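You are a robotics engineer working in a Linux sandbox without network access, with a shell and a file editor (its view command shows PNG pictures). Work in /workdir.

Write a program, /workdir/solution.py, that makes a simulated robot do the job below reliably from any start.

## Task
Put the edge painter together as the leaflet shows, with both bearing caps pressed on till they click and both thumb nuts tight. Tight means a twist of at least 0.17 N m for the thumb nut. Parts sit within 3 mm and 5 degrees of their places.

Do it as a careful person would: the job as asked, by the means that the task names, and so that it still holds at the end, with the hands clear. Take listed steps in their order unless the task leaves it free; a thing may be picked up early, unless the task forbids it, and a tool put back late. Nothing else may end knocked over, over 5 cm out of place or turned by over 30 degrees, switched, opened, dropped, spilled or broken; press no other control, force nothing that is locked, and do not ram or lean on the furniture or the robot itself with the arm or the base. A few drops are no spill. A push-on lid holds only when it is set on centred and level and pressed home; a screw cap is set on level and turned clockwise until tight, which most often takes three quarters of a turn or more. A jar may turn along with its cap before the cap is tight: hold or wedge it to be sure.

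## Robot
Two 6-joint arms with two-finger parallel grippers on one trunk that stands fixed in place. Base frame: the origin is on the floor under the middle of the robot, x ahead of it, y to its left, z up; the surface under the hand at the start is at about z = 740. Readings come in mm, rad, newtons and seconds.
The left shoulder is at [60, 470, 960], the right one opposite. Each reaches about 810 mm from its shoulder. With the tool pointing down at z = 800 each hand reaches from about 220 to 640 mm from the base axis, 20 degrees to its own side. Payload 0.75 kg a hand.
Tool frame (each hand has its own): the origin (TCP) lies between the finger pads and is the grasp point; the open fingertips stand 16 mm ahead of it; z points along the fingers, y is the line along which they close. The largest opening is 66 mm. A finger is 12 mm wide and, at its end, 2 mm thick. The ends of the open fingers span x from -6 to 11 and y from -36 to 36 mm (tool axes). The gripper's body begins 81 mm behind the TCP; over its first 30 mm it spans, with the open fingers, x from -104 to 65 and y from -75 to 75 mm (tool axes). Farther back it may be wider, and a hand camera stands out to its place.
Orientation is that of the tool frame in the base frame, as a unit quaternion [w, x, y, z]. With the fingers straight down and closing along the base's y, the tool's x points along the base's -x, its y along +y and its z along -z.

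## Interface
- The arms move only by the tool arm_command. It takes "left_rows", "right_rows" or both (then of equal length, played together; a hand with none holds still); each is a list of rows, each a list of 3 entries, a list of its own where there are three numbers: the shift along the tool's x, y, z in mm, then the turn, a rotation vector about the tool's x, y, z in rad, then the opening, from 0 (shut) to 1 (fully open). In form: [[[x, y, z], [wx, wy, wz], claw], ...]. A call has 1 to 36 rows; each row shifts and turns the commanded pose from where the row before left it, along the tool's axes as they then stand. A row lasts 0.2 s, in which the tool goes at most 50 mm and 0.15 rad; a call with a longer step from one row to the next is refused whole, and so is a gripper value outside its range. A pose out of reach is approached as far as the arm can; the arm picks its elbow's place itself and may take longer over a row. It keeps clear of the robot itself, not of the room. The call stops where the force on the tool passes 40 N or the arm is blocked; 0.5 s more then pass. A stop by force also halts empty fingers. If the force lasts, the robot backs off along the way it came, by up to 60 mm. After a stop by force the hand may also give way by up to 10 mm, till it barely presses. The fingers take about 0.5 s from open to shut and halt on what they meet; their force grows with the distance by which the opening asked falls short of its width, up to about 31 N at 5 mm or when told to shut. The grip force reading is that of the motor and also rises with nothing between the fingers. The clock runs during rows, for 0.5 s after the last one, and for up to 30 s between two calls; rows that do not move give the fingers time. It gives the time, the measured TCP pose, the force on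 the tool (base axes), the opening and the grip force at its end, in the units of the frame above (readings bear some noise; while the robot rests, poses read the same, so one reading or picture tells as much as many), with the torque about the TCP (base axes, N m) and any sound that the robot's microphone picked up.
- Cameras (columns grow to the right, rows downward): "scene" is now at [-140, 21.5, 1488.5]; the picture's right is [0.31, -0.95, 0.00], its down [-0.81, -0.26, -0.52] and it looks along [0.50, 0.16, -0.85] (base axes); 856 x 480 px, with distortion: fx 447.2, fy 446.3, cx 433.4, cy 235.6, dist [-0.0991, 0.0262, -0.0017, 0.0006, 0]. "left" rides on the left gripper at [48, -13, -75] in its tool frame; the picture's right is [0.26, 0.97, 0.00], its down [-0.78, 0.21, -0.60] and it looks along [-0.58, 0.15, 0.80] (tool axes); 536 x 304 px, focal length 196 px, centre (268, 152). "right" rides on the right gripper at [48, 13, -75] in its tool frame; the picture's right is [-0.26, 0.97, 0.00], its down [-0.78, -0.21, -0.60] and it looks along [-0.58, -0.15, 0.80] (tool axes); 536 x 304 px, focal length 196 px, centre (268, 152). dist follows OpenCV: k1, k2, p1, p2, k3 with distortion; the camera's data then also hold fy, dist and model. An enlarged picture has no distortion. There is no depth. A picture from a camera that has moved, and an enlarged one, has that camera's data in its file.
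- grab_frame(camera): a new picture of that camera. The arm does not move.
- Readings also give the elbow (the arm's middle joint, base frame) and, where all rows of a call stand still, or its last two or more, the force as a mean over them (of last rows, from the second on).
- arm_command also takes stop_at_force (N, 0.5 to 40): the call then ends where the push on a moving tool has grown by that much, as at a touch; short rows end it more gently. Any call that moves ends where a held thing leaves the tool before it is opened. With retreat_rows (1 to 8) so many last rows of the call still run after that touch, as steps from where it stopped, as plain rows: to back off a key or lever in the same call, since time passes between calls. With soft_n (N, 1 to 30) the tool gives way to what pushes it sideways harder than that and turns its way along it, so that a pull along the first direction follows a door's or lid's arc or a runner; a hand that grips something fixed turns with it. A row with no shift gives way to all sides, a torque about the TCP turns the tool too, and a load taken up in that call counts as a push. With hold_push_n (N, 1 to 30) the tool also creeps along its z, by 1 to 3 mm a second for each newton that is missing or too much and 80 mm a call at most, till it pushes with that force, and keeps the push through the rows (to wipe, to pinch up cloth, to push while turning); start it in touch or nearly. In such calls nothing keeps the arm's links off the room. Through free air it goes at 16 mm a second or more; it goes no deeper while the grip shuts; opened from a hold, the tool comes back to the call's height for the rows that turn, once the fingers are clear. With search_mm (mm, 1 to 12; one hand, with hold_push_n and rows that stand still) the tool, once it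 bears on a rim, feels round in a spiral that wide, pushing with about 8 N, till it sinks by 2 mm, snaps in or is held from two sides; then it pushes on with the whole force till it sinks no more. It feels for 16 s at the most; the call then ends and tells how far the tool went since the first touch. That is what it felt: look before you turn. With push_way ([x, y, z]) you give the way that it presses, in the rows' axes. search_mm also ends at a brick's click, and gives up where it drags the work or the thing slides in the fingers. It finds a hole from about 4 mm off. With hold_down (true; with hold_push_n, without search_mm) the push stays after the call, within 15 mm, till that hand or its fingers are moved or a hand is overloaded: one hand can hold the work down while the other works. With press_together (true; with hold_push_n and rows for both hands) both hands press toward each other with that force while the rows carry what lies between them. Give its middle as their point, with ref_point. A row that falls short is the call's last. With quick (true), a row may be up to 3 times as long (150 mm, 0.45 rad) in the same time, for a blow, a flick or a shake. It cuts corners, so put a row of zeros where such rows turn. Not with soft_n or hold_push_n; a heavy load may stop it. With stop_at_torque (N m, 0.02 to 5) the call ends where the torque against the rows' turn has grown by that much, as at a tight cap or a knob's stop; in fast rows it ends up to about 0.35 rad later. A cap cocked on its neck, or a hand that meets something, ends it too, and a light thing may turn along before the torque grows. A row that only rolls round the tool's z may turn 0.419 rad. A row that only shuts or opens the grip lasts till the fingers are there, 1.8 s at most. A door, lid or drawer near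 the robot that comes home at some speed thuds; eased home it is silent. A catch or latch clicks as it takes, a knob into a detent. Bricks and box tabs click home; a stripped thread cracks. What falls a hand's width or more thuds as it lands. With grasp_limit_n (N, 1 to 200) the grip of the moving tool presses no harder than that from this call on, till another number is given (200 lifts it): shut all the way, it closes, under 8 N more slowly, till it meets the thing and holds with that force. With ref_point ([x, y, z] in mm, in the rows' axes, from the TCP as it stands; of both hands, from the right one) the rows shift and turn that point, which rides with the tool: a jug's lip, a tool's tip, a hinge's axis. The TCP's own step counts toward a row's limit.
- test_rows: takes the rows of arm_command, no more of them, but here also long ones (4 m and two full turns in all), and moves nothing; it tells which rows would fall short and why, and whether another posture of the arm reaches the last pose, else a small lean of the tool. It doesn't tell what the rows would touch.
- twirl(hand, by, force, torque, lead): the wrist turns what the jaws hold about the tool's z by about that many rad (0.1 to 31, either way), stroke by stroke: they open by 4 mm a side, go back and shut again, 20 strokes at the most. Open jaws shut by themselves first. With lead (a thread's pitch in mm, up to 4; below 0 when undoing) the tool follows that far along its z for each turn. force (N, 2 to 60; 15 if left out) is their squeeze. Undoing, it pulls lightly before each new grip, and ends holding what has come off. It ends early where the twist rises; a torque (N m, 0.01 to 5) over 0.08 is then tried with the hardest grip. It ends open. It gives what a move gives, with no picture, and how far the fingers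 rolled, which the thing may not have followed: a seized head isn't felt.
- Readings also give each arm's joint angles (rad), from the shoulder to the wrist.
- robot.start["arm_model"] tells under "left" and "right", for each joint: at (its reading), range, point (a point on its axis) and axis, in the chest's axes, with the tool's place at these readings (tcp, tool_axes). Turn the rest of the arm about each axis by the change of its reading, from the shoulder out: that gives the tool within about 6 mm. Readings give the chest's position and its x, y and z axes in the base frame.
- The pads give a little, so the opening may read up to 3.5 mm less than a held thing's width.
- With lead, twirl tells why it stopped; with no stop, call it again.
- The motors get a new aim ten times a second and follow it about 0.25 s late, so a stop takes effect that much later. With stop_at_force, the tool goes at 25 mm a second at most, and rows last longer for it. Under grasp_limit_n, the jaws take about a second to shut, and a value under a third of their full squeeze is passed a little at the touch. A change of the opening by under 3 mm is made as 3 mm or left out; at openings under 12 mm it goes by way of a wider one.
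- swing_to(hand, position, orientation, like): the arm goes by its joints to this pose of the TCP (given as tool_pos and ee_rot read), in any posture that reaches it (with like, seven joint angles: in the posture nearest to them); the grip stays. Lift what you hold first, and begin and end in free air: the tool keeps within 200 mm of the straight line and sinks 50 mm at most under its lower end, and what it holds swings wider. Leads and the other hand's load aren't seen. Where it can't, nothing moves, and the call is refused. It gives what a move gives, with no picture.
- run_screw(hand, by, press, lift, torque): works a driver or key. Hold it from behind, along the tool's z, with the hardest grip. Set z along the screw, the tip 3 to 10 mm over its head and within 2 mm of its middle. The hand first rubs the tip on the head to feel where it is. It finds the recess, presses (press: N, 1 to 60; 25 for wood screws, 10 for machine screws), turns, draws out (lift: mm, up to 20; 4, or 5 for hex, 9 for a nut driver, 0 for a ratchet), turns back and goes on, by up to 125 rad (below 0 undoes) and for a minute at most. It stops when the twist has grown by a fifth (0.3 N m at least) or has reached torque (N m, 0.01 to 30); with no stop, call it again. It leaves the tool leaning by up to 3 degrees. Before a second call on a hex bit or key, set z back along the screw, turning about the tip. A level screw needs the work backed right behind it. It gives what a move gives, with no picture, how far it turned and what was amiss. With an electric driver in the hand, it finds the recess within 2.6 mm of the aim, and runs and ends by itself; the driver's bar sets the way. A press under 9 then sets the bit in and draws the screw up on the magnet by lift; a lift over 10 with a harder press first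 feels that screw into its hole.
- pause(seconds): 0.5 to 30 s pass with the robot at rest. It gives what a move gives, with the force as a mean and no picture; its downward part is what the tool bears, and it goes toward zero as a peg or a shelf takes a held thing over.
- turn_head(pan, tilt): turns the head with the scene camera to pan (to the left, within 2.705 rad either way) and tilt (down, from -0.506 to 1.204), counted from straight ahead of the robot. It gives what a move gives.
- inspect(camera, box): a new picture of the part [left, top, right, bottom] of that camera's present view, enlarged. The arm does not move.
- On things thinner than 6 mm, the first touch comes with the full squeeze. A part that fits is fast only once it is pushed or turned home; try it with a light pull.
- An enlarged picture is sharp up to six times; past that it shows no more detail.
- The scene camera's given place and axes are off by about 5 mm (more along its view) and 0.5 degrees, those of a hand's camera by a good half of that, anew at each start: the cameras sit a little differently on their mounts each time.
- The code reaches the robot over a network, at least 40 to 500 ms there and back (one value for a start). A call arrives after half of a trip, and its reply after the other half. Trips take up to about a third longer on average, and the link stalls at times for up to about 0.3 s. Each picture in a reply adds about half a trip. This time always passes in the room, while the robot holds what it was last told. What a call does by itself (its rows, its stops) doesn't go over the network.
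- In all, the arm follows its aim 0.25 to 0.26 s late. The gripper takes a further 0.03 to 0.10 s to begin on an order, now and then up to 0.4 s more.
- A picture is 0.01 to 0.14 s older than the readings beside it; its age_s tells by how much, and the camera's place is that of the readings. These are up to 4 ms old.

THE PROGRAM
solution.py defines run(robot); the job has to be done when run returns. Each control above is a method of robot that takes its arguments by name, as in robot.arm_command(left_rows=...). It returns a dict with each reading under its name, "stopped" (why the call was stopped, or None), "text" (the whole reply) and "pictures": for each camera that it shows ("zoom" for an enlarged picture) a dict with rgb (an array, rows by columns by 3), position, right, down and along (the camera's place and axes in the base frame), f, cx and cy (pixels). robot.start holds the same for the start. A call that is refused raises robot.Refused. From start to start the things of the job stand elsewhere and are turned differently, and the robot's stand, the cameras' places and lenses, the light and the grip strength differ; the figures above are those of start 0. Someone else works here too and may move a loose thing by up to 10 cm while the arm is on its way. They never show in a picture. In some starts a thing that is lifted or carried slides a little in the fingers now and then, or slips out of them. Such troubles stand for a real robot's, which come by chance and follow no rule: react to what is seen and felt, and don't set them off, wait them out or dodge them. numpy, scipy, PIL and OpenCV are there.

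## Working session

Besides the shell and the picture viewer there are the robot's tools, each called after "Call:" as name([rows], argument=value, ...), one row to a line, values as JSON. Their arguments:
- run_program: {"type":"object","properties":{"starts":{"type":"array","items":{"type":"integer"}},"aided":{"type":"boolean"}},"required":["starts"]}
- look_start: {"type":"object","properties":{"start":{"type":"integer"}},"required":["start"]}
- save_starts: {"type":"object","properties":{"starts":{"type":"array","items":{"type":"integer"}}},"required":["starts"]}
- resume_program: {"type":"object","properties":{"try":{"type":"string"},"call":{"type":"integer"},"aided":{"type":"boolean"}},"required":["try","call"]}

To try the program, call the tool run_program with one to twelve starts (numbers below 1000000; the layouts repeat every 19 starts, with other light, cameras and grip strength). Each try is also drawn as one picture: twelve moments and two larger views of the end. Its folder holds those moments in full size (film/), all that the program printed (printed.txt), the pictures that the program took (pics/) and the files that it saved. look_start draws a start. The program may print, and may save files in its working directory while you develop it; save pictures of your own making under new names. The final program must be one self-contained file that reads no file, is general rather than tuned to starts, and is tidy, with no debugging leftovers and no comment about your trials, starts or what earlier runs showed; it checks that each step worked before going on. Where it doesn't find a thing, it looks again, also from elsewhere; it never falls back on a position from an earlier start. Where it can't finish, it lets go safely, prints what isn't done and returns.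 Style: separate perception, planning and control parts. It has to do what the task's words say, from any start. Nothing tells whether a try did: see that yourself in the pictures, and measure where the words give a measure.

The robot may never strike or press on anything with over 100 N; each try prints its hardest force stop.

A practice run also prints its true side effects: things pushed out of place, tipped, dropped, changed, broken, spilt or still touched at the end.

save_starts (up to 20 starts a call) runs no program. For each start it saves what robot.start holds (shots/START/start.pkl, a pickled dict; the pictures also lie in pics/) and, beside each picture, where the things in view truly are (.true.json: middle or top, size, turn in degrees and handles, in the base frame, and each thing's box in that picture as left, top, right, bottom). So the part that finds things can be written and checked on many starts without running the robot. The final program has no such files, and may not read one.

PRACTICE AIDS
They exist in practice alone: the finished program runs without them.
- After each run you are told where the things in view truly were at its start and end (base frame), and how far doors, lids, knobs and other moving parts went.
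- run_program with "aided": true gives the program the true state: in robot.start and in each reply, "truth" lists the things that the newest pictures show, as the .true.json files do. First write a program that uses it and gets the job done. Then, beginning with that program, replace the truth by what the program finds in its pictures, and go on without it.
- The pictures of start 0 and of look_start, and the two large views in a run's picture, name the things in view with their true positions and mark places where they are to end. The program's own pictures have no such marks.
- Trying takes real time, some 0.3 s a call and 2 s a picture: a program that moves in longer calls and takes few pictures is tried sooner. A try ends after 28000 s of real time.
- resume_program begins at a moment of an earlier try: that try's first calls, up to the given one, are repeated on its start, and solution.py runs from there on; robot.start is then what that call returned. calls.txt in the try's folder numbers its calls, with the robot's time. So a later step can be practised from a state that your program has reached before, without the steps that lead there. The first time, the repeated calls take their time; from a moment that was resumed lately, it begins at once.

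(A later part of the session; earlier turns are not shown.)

```bash
cd /workdir && cat src/g_find.py src/h_sight.py
```

```text
class Finder:
    """Searches one picture for loose things: first for their colours, then for their edges."""
    STEP, SURE = 2.0, 0.6
    AREA = grid((-230, -380), (230, 350), STEP)

    def __init__(self, picture, camera, mat, hiders):
        self.picture, self.camera, self.mat = picture, camera, mat
        self.hiders = [Body(b.shape, b.pose, shown=False) for b in hiders]
        self.view = inv(camera.pose @ picture.drift)
        bare = apply(mat, grid((-180, -220), (160, 220), 10).reshape(-1, 3))
        bare = bare[self._in_view(bare)]
        grey = np.median(self._at(picture.rgb, bare) if len(bare) > 20 else picture.rgb.reshape(-1, 3), 0)
        red, green, blue = np.moveaxis(np.log((cv2.GaussianBlur(picture.rgb, (0, 0), 0.8) + 6) / (grey + 6)), -1, 0)
        self.colours = np.dstack([(red + green + blue) / 3, red - green, green - blue])

    def _at(self, image, points):
        pixels = self.picture.project(apply(self.view, points))
        return self.picture.sample(image, pixels if points.ndim > 2 else pixels[None]).reshape(points.shape[:-1] + image.shape[2:])

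    def _in_view(self, points):
        seen = apply(self.view, points)
        visible = (seen[:, 2] > 25) & self.picture.contains(self.picture.project(seen))
        for body in self.hiders + [self.camera] * (self.camera.shape is not None):
            keep = np.flatnonzero(visible)
            visible[keep] = ~body.shape.hides(apply(inv(body.pose), points[keep]), inv(self.view @ body.pose)[:3, 3])
        return visible

    def _likeness(self, kind):
        return np.exp(-0.7 * (((self.colours - kind.colour[0]) / kind.colour[1]) ** 4).sum(2)).astype(np.float32)

    def seeds(self, kind, count):
        """The points of the table at which the kind's footprint best covers its colour."""
        height = min(apply(kind.rests[0], kind.shape.skin)[:, 2].mean(), 12)
        points = apply(self.mat, self.AREA + height * EZ)
        plan = self._at(self._likeness(kind), points)
        coloured = plan > 0.2
        coloured[coloured] = self._in_view(points[coloured])
        plan, heat = plan * coloured, np.zeros_like(plan)
        half = self.STEP * int(kind.radius / self.STEP + 8)
        cells = grid((-half, -half), (half, half), self.STEP)
        for yaw in kind.headings(kind.rests[0])[::2]:
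            back = inv(turn(EZ, yaw) @ kind.rests[0])
            inside = kind.shape.hides(apply(back, cells.reshape(-1, 3)), apply(back, 1e5 * EZ)).reshape(cells.shape[:2]).astype(np.float32)
            rim = cv2.dilate(inside, np.ones((11, 11))) - cv2.dilate(inside, np.ones((5, 5)))
            heat = np.maximum(heat, cv2.filter2D(plan, -1, inside / inside.sum() - rim / rim.sum()))
        heat[(self.AREA[..., 0] > 190) | (self.AREA[..., 1] > 304) | (self.AREA[..., 1] < -350)] = 0
        seeds, least = [], max(0.12, 0.25 * heat.max())
        while len(seeds) < count and heat.max() > least:
            row, column = np.unravel_index(heat.argmax(), heat.shape)
            seeds.append(points[row, column] - height * EZ)
            cv2.circle(heat, (int(column), int(row)), int(kind.radius / self.STEP) + 1, 0.0, -1)
        return seeds

    def _guesses(self, kind, rest, seed):
        """The two poses near the seed in which the edges of a thing in this rest agree best with the picture."""
        span = 6 + 0.25 * kind.radius
        steps = np.linspace(-span, span, 2 * int(span / 2.2) + 1)
        shifts = np.array([shift(x, y) for x in steps for y in steps])
        reach = int(np.clip(2.2 * self.picture.f / apply(self.view, seed)[2], 2, 10))
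        stride = 1 + len(kind.shape.samples) // 250
        middle = (apply(rest, kind.shape.skin).max(0) + apply(rest, kind.shape.skin).min(0)) * (0.5, 0.5, 0)
        options = []
        for yaw in kind.headings(rest):
            place = pose(seed, rot(EZ * yaw)) @ pose(-middle) @ rest
            trace = Traces(self.picture, self.camera, [Body(kind.shape, place)] + self.hiders, 0, stride)
            if len(trace.body) > 10:
                scores = self.picture.agreement(self.view @ shifts @ place, trace.points, trace.direction, trace.weight, reach)
                options.append((scores.max(), shifts[scores.argmax()] @ place))
        return [place for _, place in sorted(options, key=lambda option: -option[0])[:2]]

    def _overlap(self, body, likeness):
        """How well the body's silhouette and the patch of its colour cover each other, from 0 to 1."""
        eye, skin = inv(self.view)[:3, 3], apply(body.pose, body.shape.skin)
        shadow = eye + (skin - eye) * (eye[2] - self.mat[2, 3]) / np.maximum(eye[2] - skin[:, 2:], 20)
        low, high = shadow.min(0)[:2] - 5, shadow.max(0)[:2] + 5
        points = grid(low, high, (high - low).max() / 45).reshape(-1, 3) + self.mat[2, 3] * EZ
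        points = points[self._in_view(points)]
        if len(points) < 50:
            return 0.0
        covered, colour = body.shape.hides(apply(inv(body.pose), points), apply(inv(body.pose), eye)), self._at(likeness, points)
        return (covered * colour).sum() / (np.maximum(covered, colour).sum() + 1e-6)

    def fits(self, kind, seed):
        """Bodies fitted near the seed in each of the kind's rests, with scores for their edges."""
        for rank, rest in enumerate(kind.rests):
            for guess in self._guesses(kind, rest, seed):
                body = Body(kind.shape, guess, spread((4, 4, 0.1), (0.1, 0.1, 8)))
                fit([self.picture], self.camera, [body] + self.hiders, (3.0, 1.8, 1.1))
                if all(body.shape.clearance(other.shape, inv(body.pose) @ other.pose) > -2 for other in self.hiders):
                    yield body, body.support * body.count / (body.count + 4) - 0.04 * (rank > 0)

    def take(self, kind, shunned=()):
        """Finds one thing of the kind, away from the shunned points, and gives its pose. From then on it hides others."""
        likeness, best, best_score = self._likeness(kind), None, self.SURE
        for seed in self.seeds(kind, 5):
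            if all(norm(seed[:2] - point[:2]) > 15 for point in shunned):
                for body, score in self.fits(kind, seed):
                    score += 0.5 * (self._overlap(body, likeness) - 0.6)
                    note("   guess", kind.name, 0, apply(inv(self.mat), body.pose[:3, 3]), body.support, body.count, score)
                    if score > best_score:
                        best, best_score = body, score
            if best_score > 0.8:
                break
        if best:
            self.hiders.append(Body(best.shape, best.pose, shown=False))
            return best.pose


def find_mat(picture):
    """The pose of this workplace's mat in a picture of the scene camera, roughly."""
    places = np.array([pose((x, y, World.TABLE), rot(EZ * yaw * DEG))
                       for x in range(320, 600, 6) for y in range(-220, 260, 6) for yaw in range(-8, 9, 2)])
    samples = MAT_OUTLINE.samples[::3]
    return places[picture.agreement(inv(picture.camera) @ places, samples[:, :3], samples[:, 3:6], samples[:, 13], 3).argmax()]


def zoom_box(picture, points, most):
    """A box of the picture's own proportions round points that are given in the camera's axes."""
    pixels = picture.project(points).clip(0, picture.size)
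    low, high = pixels.min(0), pixels.max(0)
    size = picture.size * np.clip(((high - low) / picture.size).max(), 1 / most, 0.6)
    corner = ((low + high - size) / 2).clip(0, picture.size - size)
    return [int(v) for v in (*corner, *(corner + size))]


class Sight:
    """Takes pictures and keeps the world up to date. Each look through a hand's camera also corrects that arm's calibration."""
    FOUND, GOOD = 0.45, 0.6

    def __init__(self, robot, world):
        self.robot, self.world = robot, world
        self.scene_camera = None
        self.pictures, self.camera, self.bodies = None, None, None

    def _whole(self, camera):
        return Picture(self.robot.grab_frame(camera=camera)["pictures"][camera])

    def _enlarged(self, camera, whole, points):
        zoom = Picture(self.robot.inspect(camera=camera, box=zoom_box(whole, points, 4))["pictures"]["zoom"])
        zoom.drift = inv(whole.camera) @ zoom.camera
        return zoom

    def _find_mat(self, whole, plate):
        """Finds the mat, and with it the scene camera's true pose."""
        camera = Body(None, whole.camera, spread((5, 5, 7), 0.5, whole.camera))
        loose = spread((12, 12, 0.1), (0.05, 0.05, 1.5))
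        outline = Body(MAT_OUTLINE, find_mat(whole), loose)
        fit([whole], camera, [outline, plate], (4.0, 2.5, 1.5))
        zoom = self._enlarged("scene", whole, apply(inv(camera.pose) @ outline.pose, corners((-200, -370, 0), (200, 330, 30))))
        mat = Body(MAT, outline.pose, loose)
        fit([whole, zoom], camera, [mat, plate], (3.0, 1.8, 1.1))
        note("mat", mat.pose[:2, 3], mat.support)
        if mat.support < self.FOUND:
            raise Trouble("the mat is not to be seen")
        self.world.mat, self.scene_camera = mat.pose, camera.pose
        return zoom

    def survey(self):
        """Looks over the workplace with the scene camera: checks the things that are known, and seeks the lost ones."""
        world, whole, plate = self.world, self._whole("scene"), Body(PLATE, np.eye(4), shown=False)
        if world.mat is None:
            zoom = self._find_mat(whole, plate)
        else:
            zoom = self._enlarged("scene", whole, apply(inv(self.scene_camera) @ world.mat, corners((-200, -370, 0), (200, 330, 30))))
        standing = world.standing()
        camera = Body(None, self.scene_camera, spread(1, 0.1))
        bodies = [Body(shape, thing.pose, thing.covariance + spread((1, 1, 0), (0, 0, 1))) for thing, shape in standing]
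        fit([zoom], camera, [Body(MAT, world.mat), plate] + bodies, (3.0, 1.8, 1.1))
        for (thing, _), body in zip(standing, bodies):
            if body.count >= 25 and body.support < 0.5:
                note("survey misses", thing.kind.name, body.support, body.count)
                thing.pose = None
        self._seek(zoom, Body(None, camera.pose), [plate], True)

    def _seek(self, picture, camera, hiders, wary):
        """Seeks the lost things in a picture; if wary, not where a closer look has found nothing."""
        world = self.world
        lost = world.lost()
        if not lost:
            return
        finder = Finder(picture, camera, world.mat, hiders + [Body(shape, thing.pose) for thing, shape in world.standing()])
        for thing in lost:
            kind = thing.kind
            if thing is world.frame:
                kind = Kind(kind.name, world.assembly(), kind.colour, kind.rests, twins=kind.twins[:1 + (world.wiper.seat is None)])
            if thing is world.cradle and world.roller in lost:
                place = finder.take(FULL_CRADLE)
                if place is not None:
                    thing.put(place, 2, 3)
                    world.roller.put(place @ IN_CRADLE, 2, 3)
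            if thing.pose is None:
                place = finder.take(kind, thing.empty_places if wary else ())
                if place is not None:
                    thing.put(place, 2, 4)
            if thing.pose is not None:
                thing.examined = kind is not CAP and thing.pose[2, 2] > 0.9
            note("found", kind.name, thing.pose is not None and thing.pose[:3, 3], thing.pose is not None and thing.pose[2, :3])

    def seek_nearby(self):
        """Seeks the lost things in the last look."""
        for picture in self.pictures[::-1]:
            self._seek(picture, Body(self.camera.shape, self.camera.pose), [], False)

    def _shoot(self, arm, focus):
        """A whole picture and an enlarged one of the focus, points in the tool's axes."""
        whole = self._whole(arm.hand)
        arm.note_camera(whole.camera)
        return [whole, self._enlarged(arm.hand, whole, apply(inv(arm.mount), focus))]

    def find_mount(self, arm):
        """Refines the camera's place on the hand from the edges of the fingers."""
        pictures = self._shoot(arm, corners((-5, -arm.gap / 2 - 6, -5), (12, arm.gap / 2 + 6, 20)))
        camera, fingers = Body(None, arm.mount, arm.mount_covariance), Body(Shape(1.5), np.eye(4))
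        fingers.shape.samples = Gripper.shape(arm.gap).samples
        wide_fit(pictures, camera, [fingers], camera, 1000)
        note("mount", arm.hand, fingers.support, offset(camera.pose, arm.given_mount))
        if fingers.support > self.FOUND:
            arm.mount, arm.mount_covariance = camera.pose, camera.covariance

    @staticmethod
    def _hand(arm, loaded):
        hand = Shape(1).join(Gripper.shape(arm.gap), inv(arm.mount), False)
        return hand.join(arm.load.kind.shape, inv(arm.mount) @ arm.hold, False) if loaded else hand

    def look(self, arm, focus):
        """Looks at the focus, points in the room, and tells each standing thing whether it was seen."""
        pictures = self._shoot(arm, apply(inv(arm.tool()), focus))
        standing, hand = self.world.standing(), self._hand(arm, arm.load is not None)
        for doubt in (0, 1, 4):
            arm.calibration.doubt(doubt)
            camera = Body(hand, *arm.calibration.camera(arm.q, arm.mount))
            bodies = [Body(MAT, self.world.mat)] + [Body(shape, thing.pose, thing.covariance) for thing, shape in standing]
            if doubt or np.trace(camera.covariance[:3, :3]) > 3.0 ** 2:
                wide_fit(pictures, camera, bodies, camera)
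            else:
                fit(pictures[:1], camera, bodies, (4.0, 2.5, 1.6))
                fit(pictures, camera, bodies, (3.0, 1.8, 1.1))
            quality = max(camera.support, bodies[0].support * (bodies[0].count > 120))
            if quality > self.GOOD:
                break
        self.pictures, self.camera, self.bodies = pictures, camera, {thing: body for (thing, _), body in zip(standing, bodies[1:])}
        if quality < self.FOUND or camera.count < 60:
            raise Trouble("the %s camera's view makes no sense" % arm.hand)
        arm.calibration.learn(arm.q, arm.mount, camera)
        for thing, body in self.bodies.items():
            self._adopt(thing, body)

    def _adopt(self, thing, body):
        thing.seen = body.count >= 20 and body.support > self.FOUND
        if thing.seen:
            thing.pose, thing.covariance = body.pose, body.covariance + spread((0.2, 0.2, 0.03), (0.03, 0.03, 0.15))

    def _others(self, thing):
        return [Body(body.shape, body.pose, shown=False) for other, body in self.bodies.items() if other is not thing]

    def _measure(self, thing, body, camera, wide):
        bodies, place = [body] + self._others(thing), body.pose
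        fit(self.pictures[::-1], camera, bodies, (3.0, 1.8, 1.1))
        if body.support < 0.7:
            second = Body(body.shape, place, wide)
            wide_fit(self.pictures[::-1], camera, [second] + bodies[1:], second, 4000)
            return second if second.support > body.support + 0.04 else body
        return body

    def look_at(self, arm, thing):
        """Looks at a standing thing, also if it has shifted a little. If it is not there, it is lost."""
        self.look(arm, thing.kind.box(thing.pose, 8))
        self.confirm(thing)

    def confirm(self, thing):
        """Makes sure that the last look showed a standing thing."""
        body = self.bodies[thing]
        if body.support < self.GOOD:
            body = Body(body.shape, body.prior, np.linalg.inv(body.information))
            body = self._measure(thing, body, Body(self.camera.shape, self.camera.pose), spread((7, 7, 0.1), (0.1, 0.1, 10)))
            self.bodies[thing] = body
            self._adopt(thing, body)
            note("sought", thing.kind.name, offset(body.pose, body.prior), body.support, body.count)
        if body.support < 0.5 or not thing.seen:
            thing.empty_places.append(thing.pose[:3, 3])
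            thing.pose = None
            raise Trouble("the %s is not where it was" % thing.kind.name)

    def watch_load(self, arm):
        """Looks at the thing in the hand and at what is round it, and measures how it is held."""
        thing = arm.load
        self.look(arm, thing.kind.box(arm.tool() @ arm.hold, 12))
        tool = self.camera.pose @ inv(arm.mount)
        body = Body(thing.kind.shape, tool @ arm.hold, spread((1.0, 0.5, 1.0), (1.2, 2.5, 1.2), tool))
        body = self._measure(thing, body, Body(self._hand(arm, False), self.camera.pose), spread((4, 1, 4), (4, 12, 4), tool))
        note("hold", thing.kind.name, offset(inv(tool) @ body.pose, arm.hold), body.support, body.count)
        if body.support < self.FOUND:
            raise Trouble("it is not to be seen how the %s is held" % thing.kind.name)
        arm.hold = inv(tool) @ body.pose

    def seat_error(self, arm, thing):
        """Looks at a thing that should be on its seat. Gives its measured pose on the frame, or None if it isn't seen."""
        frame = self.world.frame
        self.look(arm, thing.kind.box(frame.pose @ thing.seat, 10))
        self.confirm(frame)
        self.bodies[frame].shape = self.world.assembly(thing)
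        body = Body(thing.kind.shape, frame.pose @ thing.seat, spread(1.5, 2.5))
        body = self._measure(thing, body, Body(self.camera.shape, self.camera.pose), spread(5, 10))
        note("seated", thing.kind.name, offset(inv(frame.pose) @ body.pose, thing.seat), body.support, body.count)
        return inv(frame.pose) @ body.pose if body.support > 0.55 and body.count >= 20 else None

    def rest_of(self, arm, thing):
        """Looks closely at a thing to tell on which side it lies."""
        self.look(arm, thing.kind.box(thing.pose, 14))
        finder = Finder(self.pictures[1], Body(self.camera.shape, self.camera.pose), self.world.mat, self._others(thing))
        body, score = max(finder.fits(thing.kind, np.r_[thing.pose[:2, 3], World.TABLE]), key=lambda pair: pair[1], default=(None, 0))
        note("rest", thing.kind.name, score, body and body.pose[2, :3])
        if score > 0.55:
            self._adopt(thing, body)
            self.bodies[thing] = body
        self.confirm(thing)

    def hole_shade(self, place):
        """How bright the holes of a cap at this pose are against their face in the last look; None if that is not in view."""
        zoom = self.pictures[1]
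        view = inv(self.camera.pose @ zoom.drift) @ place
        if -unit(inv(view)[:3, 3])[2] < 0.35:
            return None
        patch = grid((-1.2, -1.2), (1.2, 1.2), 0.4).reshape(-1, 3)
        light = [zoom.sample(zoom.rgb, zoom.project(apply(view, patch + (x, 0, -6)))[None]).mean() + 3 for x in (-9, 9, -3, 3)]
        note("holes", np.array(light), -unit(inv(view)[:3, 3])[2], max(light[:2]) / min(light[2:]))
        return max(light[:2]) / min(light[2:])
```

```bash
cd /workdir && cat src/j_plan.py; cat dev/harness.py dev/truth.py dev/lg.py dev/nut.py dev/x1.py
```

```text
# ======================================================================== planning

class Move:
    """One transfer of a thing: which arm takes it with which of its grips, and its goal, a pose on the table or a seat.

    A thing that is hard to reach is taken askew, so that the closing fingers turn it a little on the table.
    """

    def __init__(self, thing, arm, grip, goal, seat=None, skew=0.0):
        self.thing, self.arm, self.goal, self.seat, self.skew = thing, arm, goal, seat, skew
        self.grip, self.width = thing.kind.grips[grip], thing.kind.widths[grip]
        self.wide = min(self.width + 12 + 25 * abs(skew), Gripper.WIDEST)
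        self.narrow = min(self.width + 5, Gripper.WIDEST)

    def taking(self, place):
        """The pose of the tool that takes the thing from a place."""
        return skewed(place, self.skew) @ self.grip


def skewed(place, angle):
    return nudged(place, np.r_[np.zeros(5), angle])


def strain(q):
    """How badly postures suit fine work: a stretched elbow, a straight wrist, joints near their ends."""
    return (((1.2 - q[..., 2]) / 0.3).clip(0) ** 2 + ((0.7 - q[..., 4]) / 0.3).clip(0) ** 2 + ((q[..., 4] - 1.9) / 0.2).clip(0) ** 2
            + ((np.abs(q[..., 3]) - 0.7) / 0.5).clip(0) ** 2 + ((np.abs(q[..., 5]) - 2.5) / 0.4).clip(0) ** 2)


def frame_gap(places, points):
    """How far the nearest of the points keeps from the frame's foot at each of its poses."""
    local = apply(np.linalg.inv(places), points)[..., :2]
    return np.linalg.norm((np.abs(local) - FRAME.shape.skin.max(0)[:2]).clip(0), axis=-1).min(-1)


def upright(arm, point, roll):
    """The pose of the tool at a point, pointing straight down, in which its last joint reads roll."""
    tool = pose(point, OVERTURNED[:3, :3])
    return tool @ turn(EZ, arm.linkage.side * (np.nan_to_num(arm.calibration.joints(tool)[5]) - roll))


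class Planner:
    """Chooses arms, grips, resting places and views."""
    TRANSFER, STEEPEST, SKEWS = 6.0, 53 * DEG, np.array([-16, -8, 8, 16, 0]) * DEG
    PROBES = np.vstack([corners((-104, -75, -120), (65, 75, -81)), corners((-24, -50, -53), (25, 50, -37))])

    def __init__(self, world, arms):
        self.world, self.arms = world, arms
        self.random = np.random.default_rng(0)

    def _costs(self, kind, places):
        """The cost of holding a thing at each place with each arm and grip; infinite where that can't be."""
        tools = np.asarray(places)[:, None] @ kind.grips
        lean = np.arccos((-tools[..., 2, 2]).clip(-1, 1))
        possible = (lean < self.STEEPEST) & (np.abs(tools[..., 2, 1]) < 0.2)
        possible[possible] = self.world.room(apply(tools[possible], self.PROBES)).min(1) > 4
        costs = np.full((len(places), len(self.arms), len(kind.grips)), np.inf)
        for k, arm in enumerate(self.arms):
            q = arm.calibration.rough_joints(tools[possible])
            raised = arm.calibration.rough_joints(shift(z=50) @ tools[possible])
            good = arm.linkage.allows(q, 0.025) & arm.linkage.allows(raised)
            costs[:, k][possible] = np.where(good, strain(q) + (lean[possible] / (22 * DEG)) ** 2, np.inf)
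        return costs + kind.dislikes

    def _has_room(self, move, place, taking, standing):
        """Whether the open hand can come to the thing at a place to take it, or else leave it there."""
        hand, least = Gripper.shape(move.wide if taking else move.narrow), 2.0 if move.seat is None else 0.5
        for back in (0, 20, 45):
            tool = (move.taking(place) if taking else place @ move.grip) @ shift(z=-back)
            if (self.world.room(apply(tool, hand.skin)).min() < 0.8 or self.world.clearance(hand, tool, standing) < least
                    or hand.clearance(move.thing.kind.shape, inv(tool) @ place) < 0.5 + abs(move.skew) * 3):
                return False
        return True

    def _stages(self, thing, path):
        """Poses on the own mat in which the thing may be put down, off the path that the frame is to take."""
        spots = apply(self.world.mat, grid((-175, -210), (125, 210), 20).reshape(-1, 3))
        spots = spots[spots[:, 0] > 240 + thing.kind.radius / 2]
        outlines = np.vstack([apply(other.pose, shape.skin[::3])[:, :2] for other, shape in self.world.standing(thing)])
        gaps = np.linalg.norm(spots[:, None, :2] - outlines, axis=2).min(1)
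        gaps = np.minimum(gaps, [frame_gap(path, spot[None]).min() - 10 for spot in spots]) - thing.kind.radius
        spots = spots[gaps > np.clip(np.sort(gaps)[-25], 8, 35)]
        return [pose(spot, rot(EZ * yaw)) @ rest for spot in self.random.permutation(spots)[:40] for rest in thing.kind.stages
                for yaw in np.arange(8) * np.pi / 4]

    def _cheapest_chain(self, costs, goals, direct):
        """The holds, each (place, arm, grip), that lead from one of the last places, by way of the middle ones, to one of
        the first few, the goals. Unless direct, only the way to the best of the middle ones."""
        first = len(costs) - len(self.SKEWS)
        worth = np.r_[np.zeros(goals), np.full(len(costs) - goals, np.inf)]
        for _ in range(3):
            worth[goals:first] = (costs[goals:first] + (costs + worth[:, None, None]).min(0)).min((1, 2)) + self.TRANSFER
        if not direct:
            worth[:goals], worth[goals:first] = np.inf, np.minimum(worth[goals:first], 100)
        onward, places, chain = costs + worth[:, None, None], np.arange(first, len(costs)), []
        while places[0] >= goals and len(chain) < (8 if direct else 2):
            total = costs[places] + onward.min(0)
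            if np.isinf(total.min()):
                return None
            k, arm, grip = np.unravel_index(total.argmin(), total.shape)
            chain += [(places[k], arm, grip), (onward[:, arm, grip].argmin(), arm, grip)]
            places = [chain[-1][0]]
        return chain

    def next_move(self, thing, direct=True, path=None):
        """The first transfer of the cheapest chain that brings a thing to its seat. Unless direct, it ends on the table."""
        kind, standing = thing.kind, self.world.standing(thing)
        path = self.world.frame.pose[None] if path is None else path
        seats = self.world.open_seats(kind)
        places = [*(path[-1] @ seats), *self._stages(thing, path)]
        first, checked = len(places), set()
        skews = np.r_[np.zeros(first), self.SKEWS]
        costs = self._costs(kind, places + [skewed(thing.pose, skew) for skew in self.SKEWS])
        places += [thing.pose] * len(self.SKEWS)
        costs[:len(seats)] = 3 * costs[:len(seats)] + kind.misfits
        costs[len(seats):first] += 10 * (kind is ROLLER)
        costs[first:-1] += np.inf if kind.axle is not None else 5 + 20 * np.abs(skews[first:-1, None, None])
        costs[first:] += self.random.uniform(0, 2 * thing.failures + 1e-3, costs[first:].shape)
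        for k, arm in enumerate(self.arms):
            if arm.load is thing:
                misses = np.abs(arm.hold @ kind.grips - np.eye(4))[:, :3] @ (30, 30, 30, 1)
                grip = (misses.sum(1) + np.abs(kind.widths - arm.load_width)).argmin()
                costs[first:] = np.inf
                costs[-1, k, grip] = 0
                checked.add((len(places) - 1, grip, True))
        for _ in range(600):
            chain = self._cheapest_chain(costs, len(seats), direct)
            if chain is None:
                break
            moves = [Move(thing, self.arms[arm], grip, places[at], seats[at] if at < len(seats) else None, skews[at]) for at, arm, grip in chain]
            for (at, _, grip), move, taking in zip(chain, moves, itertools.cycle((True, False))):
                if (at, grip, taking) not in checked and not self._has_room(move, move.goal, taking, standing):
                    costs[at, :, grip] = np.inf
                    break
                checked.add((at, grip, taking))
            else:
                moves[0].goal, moves[0].seat = moves[1].goal, moves[1].seat
                return moves[0]
        raise Trouble("there is no way to move the " + kind.name)

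    def _building_prices(self, sites):
        """How hard it is to put the remaining parts on the frame at each site."""
        prices = np.zeros(len(sites))
        for thing in self.world.things:
            if thing.kind in SEATS and not thing.done:
                seats, options = apply(sites, np.array(SEATS[thing.kind])[:, :3, 3]), []
                for arm in self.arms:
                    q = arm.calibration.rough_joints(poses(seats + 10 * EZ, np.broadcast_to(OVERTURNED[:3, :3], seats.shape + (3,))))
                    stretch = ((np.linalg.norm((seats - arm.linkage.shoulder)[..., :2], axis=-1) - 535) / 25).clip(0) ** 2
                    if thing.kind is NUT:
                        stretch = np.where(q[..., 2] > 0.7, 2 * stretch, np.inf)
                    far = thing.loose and norm((thing.pose[:3, 3] - arm.linkage.shoulder)[:2]) > 620
                    options.append(stretch + far * (25 if thing.kind is ROLLER else self.TRANSFER / 2))
                prices += np.min(options, 0).mean(1)
        return prices

    def drag(self):
        """The move that drags the frame to the best site to build on, its path, and the things that must first be taken
        out of its way. There is no move if it may stay."""
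        world, frame = self.world, self.world.frame
        steps = np.array(list(itertools.product(range(-195, 196, 15), range(-195, 196, 15), range(-60, 61, 12))))
        parts = steps[:, None] * np.linspace(0, 1, 13)[:, None]
        turns = Rotation.from_rotvec(parts.reshape(-1, 3)[:, 2:] * DEG * EZ).as_matrix().reshape(parts.shape + (3,))
        paths, moving = poses(frame.pose[:3, 3] + parts * (1, 1, 0), turns @ frame.pose[:3, :3]), steps.any(1)
        feet = apply(paths[:, -1], corners((-80, -42, 0), (80, 42, 0)))
        inside = (np.abs(apply(inv(world.mat), feet)[..., :2] - (-17, 0)) < (168, 255)).all((1, 2)) & (feet[..., 0].min(1) > 230)
        prices = self._building_prices(paths[:, -1]) + moving * (8 + np.hypot(steps[:, 0], steps[:, 1]) / 30 + np.abs(steps[:, 2]) / 15)
        kept = np.isfinite(prices) & (inside | ~moving)
        paths, prices, moving, blocks = paths[kept], prices[kept], moving[kept], {}
        for thing, shape in world.standing(frame):
            outline = apply(thing.pose, shape.skin)
            outline = outline[ConvexHull(outline[:, :2]).vertices]
            gaps = frame_gap(paths, np.linspace(outline, np.roll(outline, 1, 0), 3).reshape(-1, 3))
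            blocks[thing] = moving & (gaps.min(1) < np.minimum(14, gaps[:, 0] - 0.5))
            removal = np.inf if thing.kind in (CRADLE, ROLLER) else self.TRANSFER + 2 * thing.failures
            prices += np.where(blocks[thing], removal, np.minimum(((35 - gaps[:, -1]) / 12).clip(0) ** 2, 5))
        for site in np.argsort(prices)[:300]:
            if np.isinf(prices[site]):
                break
            if not moving[site]:
                return None, None, []
            in_way = [thing for thing, blocked in blocks.items() if blocked[site]]
            standing = [pair for pair in world.standing(frame) if pair[0] not in in_way]
            costs = self._costs(FRAME, paths[site, ::6]).max(0)
            for arm, grip in zip(*np.unravel_index(np.argsort(costs, None)[:min(np.isfinite(costs).sum(), 4)], costs.shape)):
                move = Move(frame, self.arms[arm], grip, paths[site, -1])
                if all(self._has_room(move, place, True, standing) for place in paths[site, ::6]):
                    return move, paths[site], in_way
        raise Trouble("the frame can't be brought within reach")

    def turner(self, point):
        """The arm that can best turn a nut at this point."""
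        strains = [strain(arm.calibration.joints(upright(arm, point, 0.0))) for arm in self.arms]
        return self.arms[np.nan_to_num(strains, nan=np.inf).argmin()]

    def _views(self, arm, targets, distance, lean):
        """Poses above all things in which the arm's camera looks at the targets from this far, and their strains."""
        count = len(targets)
        axes = (Rotation.from_rotvec(self.random.normal(0, lean * DEG, (count, 3)) * (1, 1, 0))
                * Rotation.from_rotvec(self.random.uniform(-np.pi, np.pi, (count, 1)) * EZ)).as_matrix() @ OVERTURNED[:3, :3]
        tools = poses(targets - (axes @ apply(arm.mount, np.reshape(distance, (-1, 1)) * EZ)[..., None])[..., 0], axes)
        q, skin = arm.calibration.rough_joints(tools), apply(tools, Gripper.shape(Gripper.WIDEST).skin[::3])
        good = arm.linkage.allows(q, 0.15) & (skin[..., 2].min(1) > World.ABOVE_ALL - 8) & (self.world.room(skin).min(1) > 30)
        return tools[good], strain(q[good])

    def calibration_view(self, arm, first):
        """A good view of the mat in which the arm's calibration is least sure of itself. The first is high and upright."""
        targets = apply(self.world.mat, self.random.uniform((-110, -180, 0), (50, 180, 0), (1500, 3)))
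        tools, strains = self._views(arm, targets, *((355, 4) if first else (255, 18)))
        steep = (tools @ arm.mount)[:, 2, 2] < -0.7
        tools = tools[np.argsort(np.maximum(strains, 1) + 9 * ~steep, kind="stable")[:25]]
        return max(tools, key=lambda tool: np.trace(arm.calibration.camera(arm.calibration.rough_joints(tool), arm.mount)[1][:3, :3]))

    def view(self, thing, point, distance, facing=EZ):
        """The arm and pose for a clear look at a point of a thing from about the side to which it is facing, and its cost."""
        options = []
        for arm in (arm for arm in self.arms if arm.load is None):
            tools, strains = self._views(arm, np.tile(point, (600, 1)), distance * self.random.uniform(1, 1.2, (600, 1)), 16)
            eyes = (tools @ arm.mount)[:, :3, 3]
            costs = strains + 20 * (0.75 - unit(eyes - point) @ facing).clip(0) + 3 * (eyes[:, 2] - point[2] < 0.6 * distance) + 0.5 * arm.parked
            for other, shape in self.world.standing(thing):
                costs += 6 * shape.hides(apply(inv(other.pose), eyes), apply(inv(other.pose), point))
            options += [(arm, tool, cost) for tool, cost in zip(tools, costs)]
        return min(options, key=lambda option: option[2], default=(None, None, np.inf))
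class Log:
    def __init__(s,robot): s.r=robot; s.log=[]; s.start=robot.start; s.n=0; s.Refused=robot.Refused; s.clock=0; s.truth=robot.start.get('truth')
    def __getattr__(s,n):
        def f(**k):
            try: r=getattr(s.r,n)(**k)
            except s.Refused as e: s.n+=1;note('REFUSED',n,e);raise
            s.n+=1; s.clock=r.get('clock',s.clock)
            if r.get('truth'): s.truth=r['truth']
            extra={a:b for a,b in r.items() if a not in s.start and not a.endswith('mean force') and a not in ('stopped','text','pictures','taken','stops so far') and 'allow a turn' not in a and 'times;' not in a and not a.startswith('stopped in')}
            if extra or r.get('stopped'): note('EXTRA',n,r.get('stopped'),extra)
            s.log.append((s.n,n,k,{a:(b if a!='pictures' else {c:{x:y for x,y in p.items() if x!='rgb'} for c,p in b.items()}) for a,b in r.items()}))
            return r
        return f
LOG=None;LOOKS=[];NOTES=[]
def fmt(a):
    if isinstance(a,np.ndarray) and a.shape==(6,): return '[%s | %s]'%(' '.join('%.1f'%x for x in a[:3]),' '.join('%.1f'%x for x in a[3:]/DEG))
    if isinstance(a,(float,np.floating)): return '%.2f'%a
    return str(a).replace('\n',' ; ')
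def note(*a): NOTES.append('%d %s'%(LOG.n,' '.join(fmt(x) for x in a)))
def draw(pic,cam,bodies):
    im=np.ascontiguousarray(np.clip(255*(pic.rgb[...,::-1].clip(0)/255)**0.7,0,255).astype('u1'))
    t=Traces(pic,cam,bodies,4)
    if len(t.body):
        gap,tr=t.match(np.zeros(len(t.body)),0.9)
        for p,w in zip(t.pixels,tr):
            cv2.circle(im,tuple(int(v) for v in np.round(p*16)),12,(0,255,0) if w>0.4 else (0,0,255),-1,cv2.LINE_AA,4)
    return im
def hook():
    look,measure,transfer,drag=Sight.look,Sight._measure,Skills.transfer,Skills.drag
    def look2(s,arm,*a,**k):
        before=arm.calibration.state.copy();t0=time.time()
        rec=dict(hand=arm.hand,mount=arm.mount,gap=arm.gap,hold=arm.hold if arm.load else None,held=s.world.things.index(arm.load) if arm.load else None,things=[(t.kind.name,t.pose,t.covariance,t.seat,t.held) for t in s.world.things],mat=s.world.mat)
        try: look(s,arm,*a,**k)
        finally:
            cam=s.camera;bodies=[Body(MAT,s.world.mat)]+list(s.bodies.values())
            note('look',arm.hand,offset(arm.tool(),arm.calibration.tool(arm.q,before)),'sup %.2f n %d'%(cam.support,cam.count),' '.join('%s%d'%(t.kind.name.split()[-1][:2],100*b.support) for t,b in s.bodies.items() if b.count>=20),'%.1fs'%(time.time()-t0))
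            cv2.imwrite('L%03d.jpg'%LOG.n,np.hstack([draw(p,cam,bodies) for p in s.pictures]))
            LOOKS.append(dict(rec,n=LOG.n,q=arm.q.copy(),cam=cam.pose,cov=cam.covariance))
    def measure2(s,thing,body,camera,wide):
        b=measure(s,thing,body,camera,wide)
        rest=[Body(x.shape,x.pose) for t,x in s.bodies.items() if t is not thing]
        cv2.imwrite('L%03d.jpg'%LOG.n,np.hstack([draw(p,camera,[Body(MAT,s.world.mat),b]+rest) for p in s.pictures]))
        return b
    def describe(m):
        th=m.thing;t=m.taking(th.pose);g=m.goal@m.grip
        note('MOVE',th.kind.name,m.arm.hand,'w%d lean %d>%d skew %d'%(m.width,np.degrees(np.arccos(min(1,-t[2,2]))),np.degrees(np.arccos(min(1,-g[2,2]))),m.skew/DEG),th.pose[:2,3].round(),'->',m.goal[:2,3].round(),'seat' if m.seat is not None else '')
    def transfer2(s,m): describe(m);transfer(s,m)
    def drag2(s,m): describe(m);drag(s,m)
    Sight.look,Sight._measure,Skills.transfer,Skills.drag=look2,measure2,transfer2,drag2
main=run
def run(robot):
    global LOG
    LOG=Log(robot);hook();t0=time.time()
    try: main(LOG)
    except Exception:
        import traceback;note(traceback.format_exc());print(traceback.format_exc()[-700:])
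    finally:
        print('calls',LOG.n,'clock %.0f real %.0f'%(LOG.clock,time.time()-t0))
        open('notes.txt','w').write('\n'.join(NOTES)+'\n')
        pickle.dump(LOG.log,open('log.pkl','wb'));pickle.dump(LOOKS,open('looks.pkl','wb'))
import pickle,json,time,os,sys
np.set_printoptions(suppress=True,precision=2,linewidth=200)
NAMES={'edge painter frame':FRAME,'paint trough':TROUGH,'paint wiper':WIPER,'paint roller':ROLLER,'roller cradle':CRADLE,'guide deck':DECK,'bearing cap':CAP,'thumb nut':NUT}
MATS=[(395, 70), (395, 120), (495, 20), (395, 70), (395, -80), (395, 20), (395, 20), (395, 20), (395, 70), (495, 20), (445, 20), (445, 70), (395, 70), (445, 70), (445, 20), (495, 20), (395, 120), (495, 120), (445, 20)]
LAYOUTS=[[('edge painter frame', 414.0, 89.0, -171.0), ('paint trough', 440.0, 307.0, 124.0), ('paint roller', 354.0, 273.0, -74.0), ('paint wiper', 287.0, 116.0, 105.0), ('guide deck', 456.0, -90.0, -3.0), ('bearing cap', 444.0, -233.0, 29.0), ('bearing cap', 235.0, 118.0, -75.0), ('thumb nut', 507.0, -6.0, -14.0), ('thumb nut', 347.0, -186.0, -154.0)], [('edge painter frame', 400.0, 95.0, 173.0), ('paint trough', 498.0, 245.0, 34.0), ('paint roller', 402.0, 231.0, -66.0), ('paint wiper', 227.0, 136.0, -139.0), ('guide deck', 427.0, -96.0, 54.0), ('bearing cap', 495.0, 179.0, -14.0), ('bearing cap', 413.0, 336.0, -74.0), ('thumb nut', 296.0, 241.0, -138.0), ('thumb nut', 246.0, -114.0, 77.0)], [('edge painter frame', 452.0, 70.0, -166.0), ('paint trough', 615.0, 10.0, 76.0), ('paint roller', 481.0, 184.0, -108.0), ('paint wiper', 388.0, -25.0, 41.0), ('guide deck', 538.0, -220.0, 74.0), ('bearing cap', 648.0, 116.0, -170.0), ('bearing cap', 495.0, -51.0, 68.0), ('thumb nut', 428.0, -109.0, -104.0), ('thumb nut', 445.0, -182.0, -18.0)], [('edge painter frame',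 418.0, 94.0, -165.0), ('paint trough', 498.0, 235.0, 116.0), ('paint roller', 284.0, 235.0, -89.0), ('paint wiper', 269.0, -97.0, -131.0), ('guide deck', 432.0, -176.0, 70.0), ('bearing cap', 287.0, 91.0, 80.0), ('bearing cap', 342.0, -210.0, 84.0), ('thumb nut', 456.0, -53.0, -125.0), ('thumb nut', 323.0, -73.0, -2.0)], [('edge painter frame', 360.0, -153.0, 175.0), ('paint trough', 458.0, -35.0, -133.0), ('paint roller', 294.0, 78.0, -66.0), ('paint wiper', 335.0, -252.0, -17.0), ('guide deck', 514.0, -294.0, 85.0), ('bearing cap', 224.0, -65.0, -116.0), ('bearing cap', 411.0, 59.0, 17.0), ('thumb nut', 526.0, -165.0, 116.0), ('thumb nut', 485.0, 61.0, 37.0)], [('edge painter frame', 420.0, 11.0, -170.0), ('paint trough', 315.0, 189.0, -17.0), ('paint roller', 445.0, 188.0, -104.0), ('paint wiper', 540.0, 154.0, 135.0), ('guide deck', 394.0, -147.0, -152.0), ('bearing cap', 247.0, 142.0, -113.0), ('bearing cap', 548.0, -71.0, -169.0), ('thumb nut', 374.0, 95.0, -84.0), ('thumb nut', 259.0, 58.0, 8.0)], [('edge painter frame', 433.0, 16.0, 91.0), ('paint trough', 544.0, 237.0, -132.0), ('paint roller', 407.0, 181.0, -98.0), ('paint wiper', 514.0, 166.0, 123.0), ('guide deck', 360.0, -209.0, 105.0), ('bearing cap', 261.0, -119.0, -143.0), ('bearing cap', 546.0, -6.0, -11.0), ('thumb nut', 478.0, -128.0, 90.0), ('thumb nut', 226.0, -43.0, 121.0)], [('edge painter frame', 379.0, 19.0, 56.0), ('paint trough', 407.0, 226.0, 134.0), ('paint roller', 295.0, 156.0, -85.0), ('paint wiper', 489.0, 166.0, -18.0), ('guide deck', 440.0, -233.0, 102.0), ('bearing cap', 527.0, -47.0, 76.0), ('bearing cap', 490.0, -95.0, -155.0), ('thumb nut', 355.0, -293.0, 134.0), ('thumb nut', 289.0, -124.0, -167.0)], [('edge painter frame', 405.0, 63.0, -91.0), ('paint trough', 509.0, -13.0, -63.0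), ('paint roller', 288.0, 198.0, -83.0), ('paint wiper', 294.0, 82.0, -66.0), ('guide deck', 454.0, -170.0, -60.0), ('bearing cap', 390.0, 252.0, -116.0), ('bearing cap', 499.0, 230.0, -40.0), ('thumb nut', 232.0, 31.0, 163.0), ('thumb nut', 236.0, -206.0, 51.0)], [('edge painter frame', 530.0, 20.0, -90.0), ('paint trough', 611.0, 77.0, -88.0), ('paint roller', 560.0, 167.0, -61.0), ('paint wiper', 630.0, -89.0, 17.0), ('guide deck', 490.0, -169.0, 96.0), ('bearing cap', 343.0, -108.0, 18.0), ('bearing cap', 335.0, -200.0, 106.0), ('thumb nut', 354.0, -1.0, 53.0), ('thumb nut', 427.0, 73.0, -30.0)], [('edge painter frame', 515.0, 9.0, 16.0), ('paint trough', 443.0, 175.0, -28.0), ('paint roller', 289.0, 130.0, -98.0), ('paint wiper', 312.0, -109.0, 130.0), ('guide deck', 477.0, -131.0, -15.0), ('bearing cap', 331.0, 55.0, -32.0), ('bearing cap', 282.0, -189.0, -32.0), ('thumb nut', 504.0, -243.0, 131.0), ('thumb nut', 373.0, -34.0, -72.0)], [('edge painter frame', 549.0, 158.0, -81.0), ('paint trough', 573.0, 302.0, 65.0), ('paint roller', 432.0, 162.0, -96.0), ('paint wiper', 559.0, 25.0, 176.0), ('guide deck', 401.0, -48.0, 4.0), ('bearing cap', 415.0, 84.0, -115.0), ('bearing cap', 334.0, 251.0, -141.0), ('thumb nut', 493.0, -177.0, -160.0), ('thumb nut', 333.0, -130.0, 44.0)], [('edge painter frame', 399.0, 100.0, -96.0), ('paint trough', 512.0, 227.0, 41.0), ('paint roller', 282.0, 171.0, -95.0), ('paint wiper', 535.0, 336.0, 10.0), ('guide deck', 450.0, -184.0, 158.0), ('bearing cap', 485.0, 7.0, 76.0), ('bearing cap', 379.0, -13.0, 14.0), ('thumb nut', 295.0, -127.0, 117.0), ('thumb nut', 523.0, 74.0, -128.0)], [('edge painter frame', 518.0, 57.0, -174.0), ('paint trough', 354.0, -5.0, -143.0), ('paint roller', 458.0, 185.0, -111.0), ('paint wiper', 459.0, 323.0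, -102.0), ('guide deck', 550.0, -88.0, -15.0), ('bearing cap', 525.0, -213.0, -82.0), ('bearing cap', 360.0, 149.0, -124.0), ('thumb nut', 420.0, -64.0, -161.0), ('thumb nut', 382.0, -148.0, 126.0)], [('edge painter frame', 480.0, 20.0, -90.0), ('paint trough', 557.0, 152.0, -86.0), ('paint roller', 446.0, 175.0, -87.0), ('paint wiper', 555.0, 52.0, 161.0), ('guide deck', 481.0, -225.0, -100.0), ('bearing cap', 332.0, 37.0, -55.0), ('bearing cap', 347.0, -150.0, -35.0), ('thumb nut', 376.0, 35.0, 68.0), ('thumb nut', 369.0, -62.0, -178.0)], [('edge painter frame', 469.0, 10.0, 102.0), ('paint trough', 613.0, 170.0, -100.0), ('paint roller', 404.0, 163.0, -102.0), ('paint wiper', 328.0, 80.0, 110.0), ('guide deck', 479.0, -154.0, 6.0), ('bearing cap', 610.0, 34.0, 68.0), ('bearing cap', 481.0, 230.0, -42.0), ('thumb nut', 366.0, -127.0, -1.0), ('thumb nut', 490.0, -251.0, 25.0)], [('edge painter frame', 423.0, 136.0, -87.0), ('paint trough', 316.0, 179.0, -20.0), ('paint roller', 282.0, 273.0, -65.0), ('paint wiper', 474.0, 360.0, 124.0), ('guide deck', 519.0, -78.0, -85.0), ('bearing cap', 343.0, -10.0, 152.0), ('bearing cap', 400.0, -172.0, -21.0), ('thumb nut', 526.0, 88.0, -46.0), ('thumb nut', 372.0, -81.0, -78.0)], [('edge painter frame', 503.0, 55.0, -79.0), ('paint trough', 515.0, 365.0, 2.0), ('paint roller', 559.0, 236.0, -123.0), ('paint wiper', 449.0, 178.0, 149.0), ('guide deck', 573.0, -121.0, 3.0), ('bearing cap', 333.0, 245.0, 66.0), ('bearing cap', 344.0, -97.0, -39.0), ('thumb nut', 400.0, 160.0, 32.0), ('thumb nut', 464.0, -98.0, 44.0)], [('edge painter frame', 480.0, 20.0, -90.0), ('paint trough', 565.0, 61.0, 104.0), ('paint roller', 371.0, 94.0, -111.0), ('paint wiper', 278.0, -224.0, -5.0), ('guide deck', 522.0, -214.0, 80.0), ('bearing cap', 332.0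, 24.0, -175.0), ('bearing cap', 454.0, 195.0, -85.0), ('thumb nut', 521.0, 191.0, -135.0), ('thumb nut', 332.0, -133.0, 69.0)]]
def layout_of(things):
    f=[t for t in things if t['name']=='edge painter frame'][0]
    return int(np.argmin([np.hypot(L[0][1]-f['centre'][0],L[0][2]-f['centre'][1])+abs((L[0][3]-f['yaw']+180)%360-180) for L in LAYOUTS]))
def truth_world(i,world=None):
    w=world or World();w.mat=shift(*MATS[i],740)
    for name,x,y,yaw in LAYOUTS[i]+[('roller cradle',*t[1:]) for t in LAYOUTS[i] if t[0]=='paint roller']:
        k=NAMES[name];th=next((x for x in w.things if x.kind is k and x.pose is None),None)
        rest=shift(z=24) if k is ROLLER else k.rests[0]
        th.put(pose((x,y,740),rot(EZ*yaw*DEG))@rest,2,2)
    return w
d=sorted(__import__('glob').glob('runs/'+sys.argv[1]+'*'))[-1];lo,hi=int(sys.argv[2]),int(sys.argv[3])
def q2R(q): return Rotation.from_quat([q[1],q[2],q[3],q[0]]).as_matrix()
cmd={};f=lambda v,s=1,p='%6.1f':''.join(p%x for x in np.asarray(v)*s)
for n,name,k,r in pickle.load(open(d+'/log.pkl','rb')):
    moved=[]
    if name=='swing_to': cmd[k['hand']]=pose(k['position'],q2R(k['orientation']));moved=[k['hand']]
    elif name=='arm_command':
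        for h in ('left','right'):
            if h+'_rows' in k:
                for s,w,c in k[h+'_rows']: cmd[h]=cmd.get(h,np.eye(4))@pose(s,rot(w))
                moved.append(h)
    elif 'hand' in k: moved=[k['hand']]
    for h in moved:
        if lo<=n<=hi:
            L=Linkage(h);T=pose(r[h+'_tool_pos'],q2R(r[h+'_ee_rot']));q=L.joints(T);qc=L.joints(cmd[h])
            print(n,name[:5],'%5.1f'%r['clock'],f(T[:3,3]),'|e',f(T[:3,3]-cmd[h][:3,3],1,'%5.1f'),'|lag',f(q-qc,1000,'%4.0f'),'|F',f(r.get(h+'_mean force',r[h+'_contact_force']),1,'%5.1f'),'|T',f(r[h+'_wrist_torque'],1,'%6.2f'),'|g',r[h+'_finger_gap'],(r['stopped'] or '')[:60])
d=sorted(__import__('glob').glob('runs/'+sys.argv[1]+'*'))[-1];lo,hi=int(sys.argv[2]),int(sys.argv[3]);last=None
for n,name,k,r in pickle.load(open(d+'/log.pkl','rb')):
    if lo<=n<=hi and name=='grab_frame' and r.get('truth'):
        s=str([(t['name'][:3],t['centre'],t['yaw'],t.get('tilt')) for t in r['truth'] if ('thumb' in t['name'] and t['centre'][2]>760) or 'painter frame' in t['name']])
        if s!=last: print(n,s)
        last=s
def yaw(robot):
    t=robot.grab_frame(camera='left')['truth']
    n=[x for x in t if 'thumb' in x['name'] and x['centre'][2]>760][0];f=[x for x in t if 'painter frame' in x['name']][0]
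    return (n['yaw']-f['yaw'])%360,f['yaw']
def main(robot):
    w=World();st=dict(robot.start);st['pictures']=robot.grab_frame(camera='left')['pictures'];robot.start=st
    arm=Arm(robot,w,'left');arm.claw=31/66;arm.jump(arm.q)
    print('start',yaw(robot));arm.open_to(0)
    for k in range(14):
        tw=[]
        for j in range(4):
            arm.roll(0.025,2.0,rest=1);tw.append(arm.twist)
        print('%.2f'%arm.q[5],np.array(tw),yaw(robot),arm.gap)
    for name,pace,ang in (('medium',0.148,1.5),('fast',0.4,2.0)):
        arm.roll(ang,0.0,pace,rest=1);print(name,arm.twist,yaw(robot),arm.gap)
    arm.open_to(31);arm.roll(arm.q[5]-2.6,0,0.4,1)
    r=robot.twirl(hand='left',by=2,force=60,torque=0.3);print(r['text'][:300]);print('twirl',yaw(robot))
```

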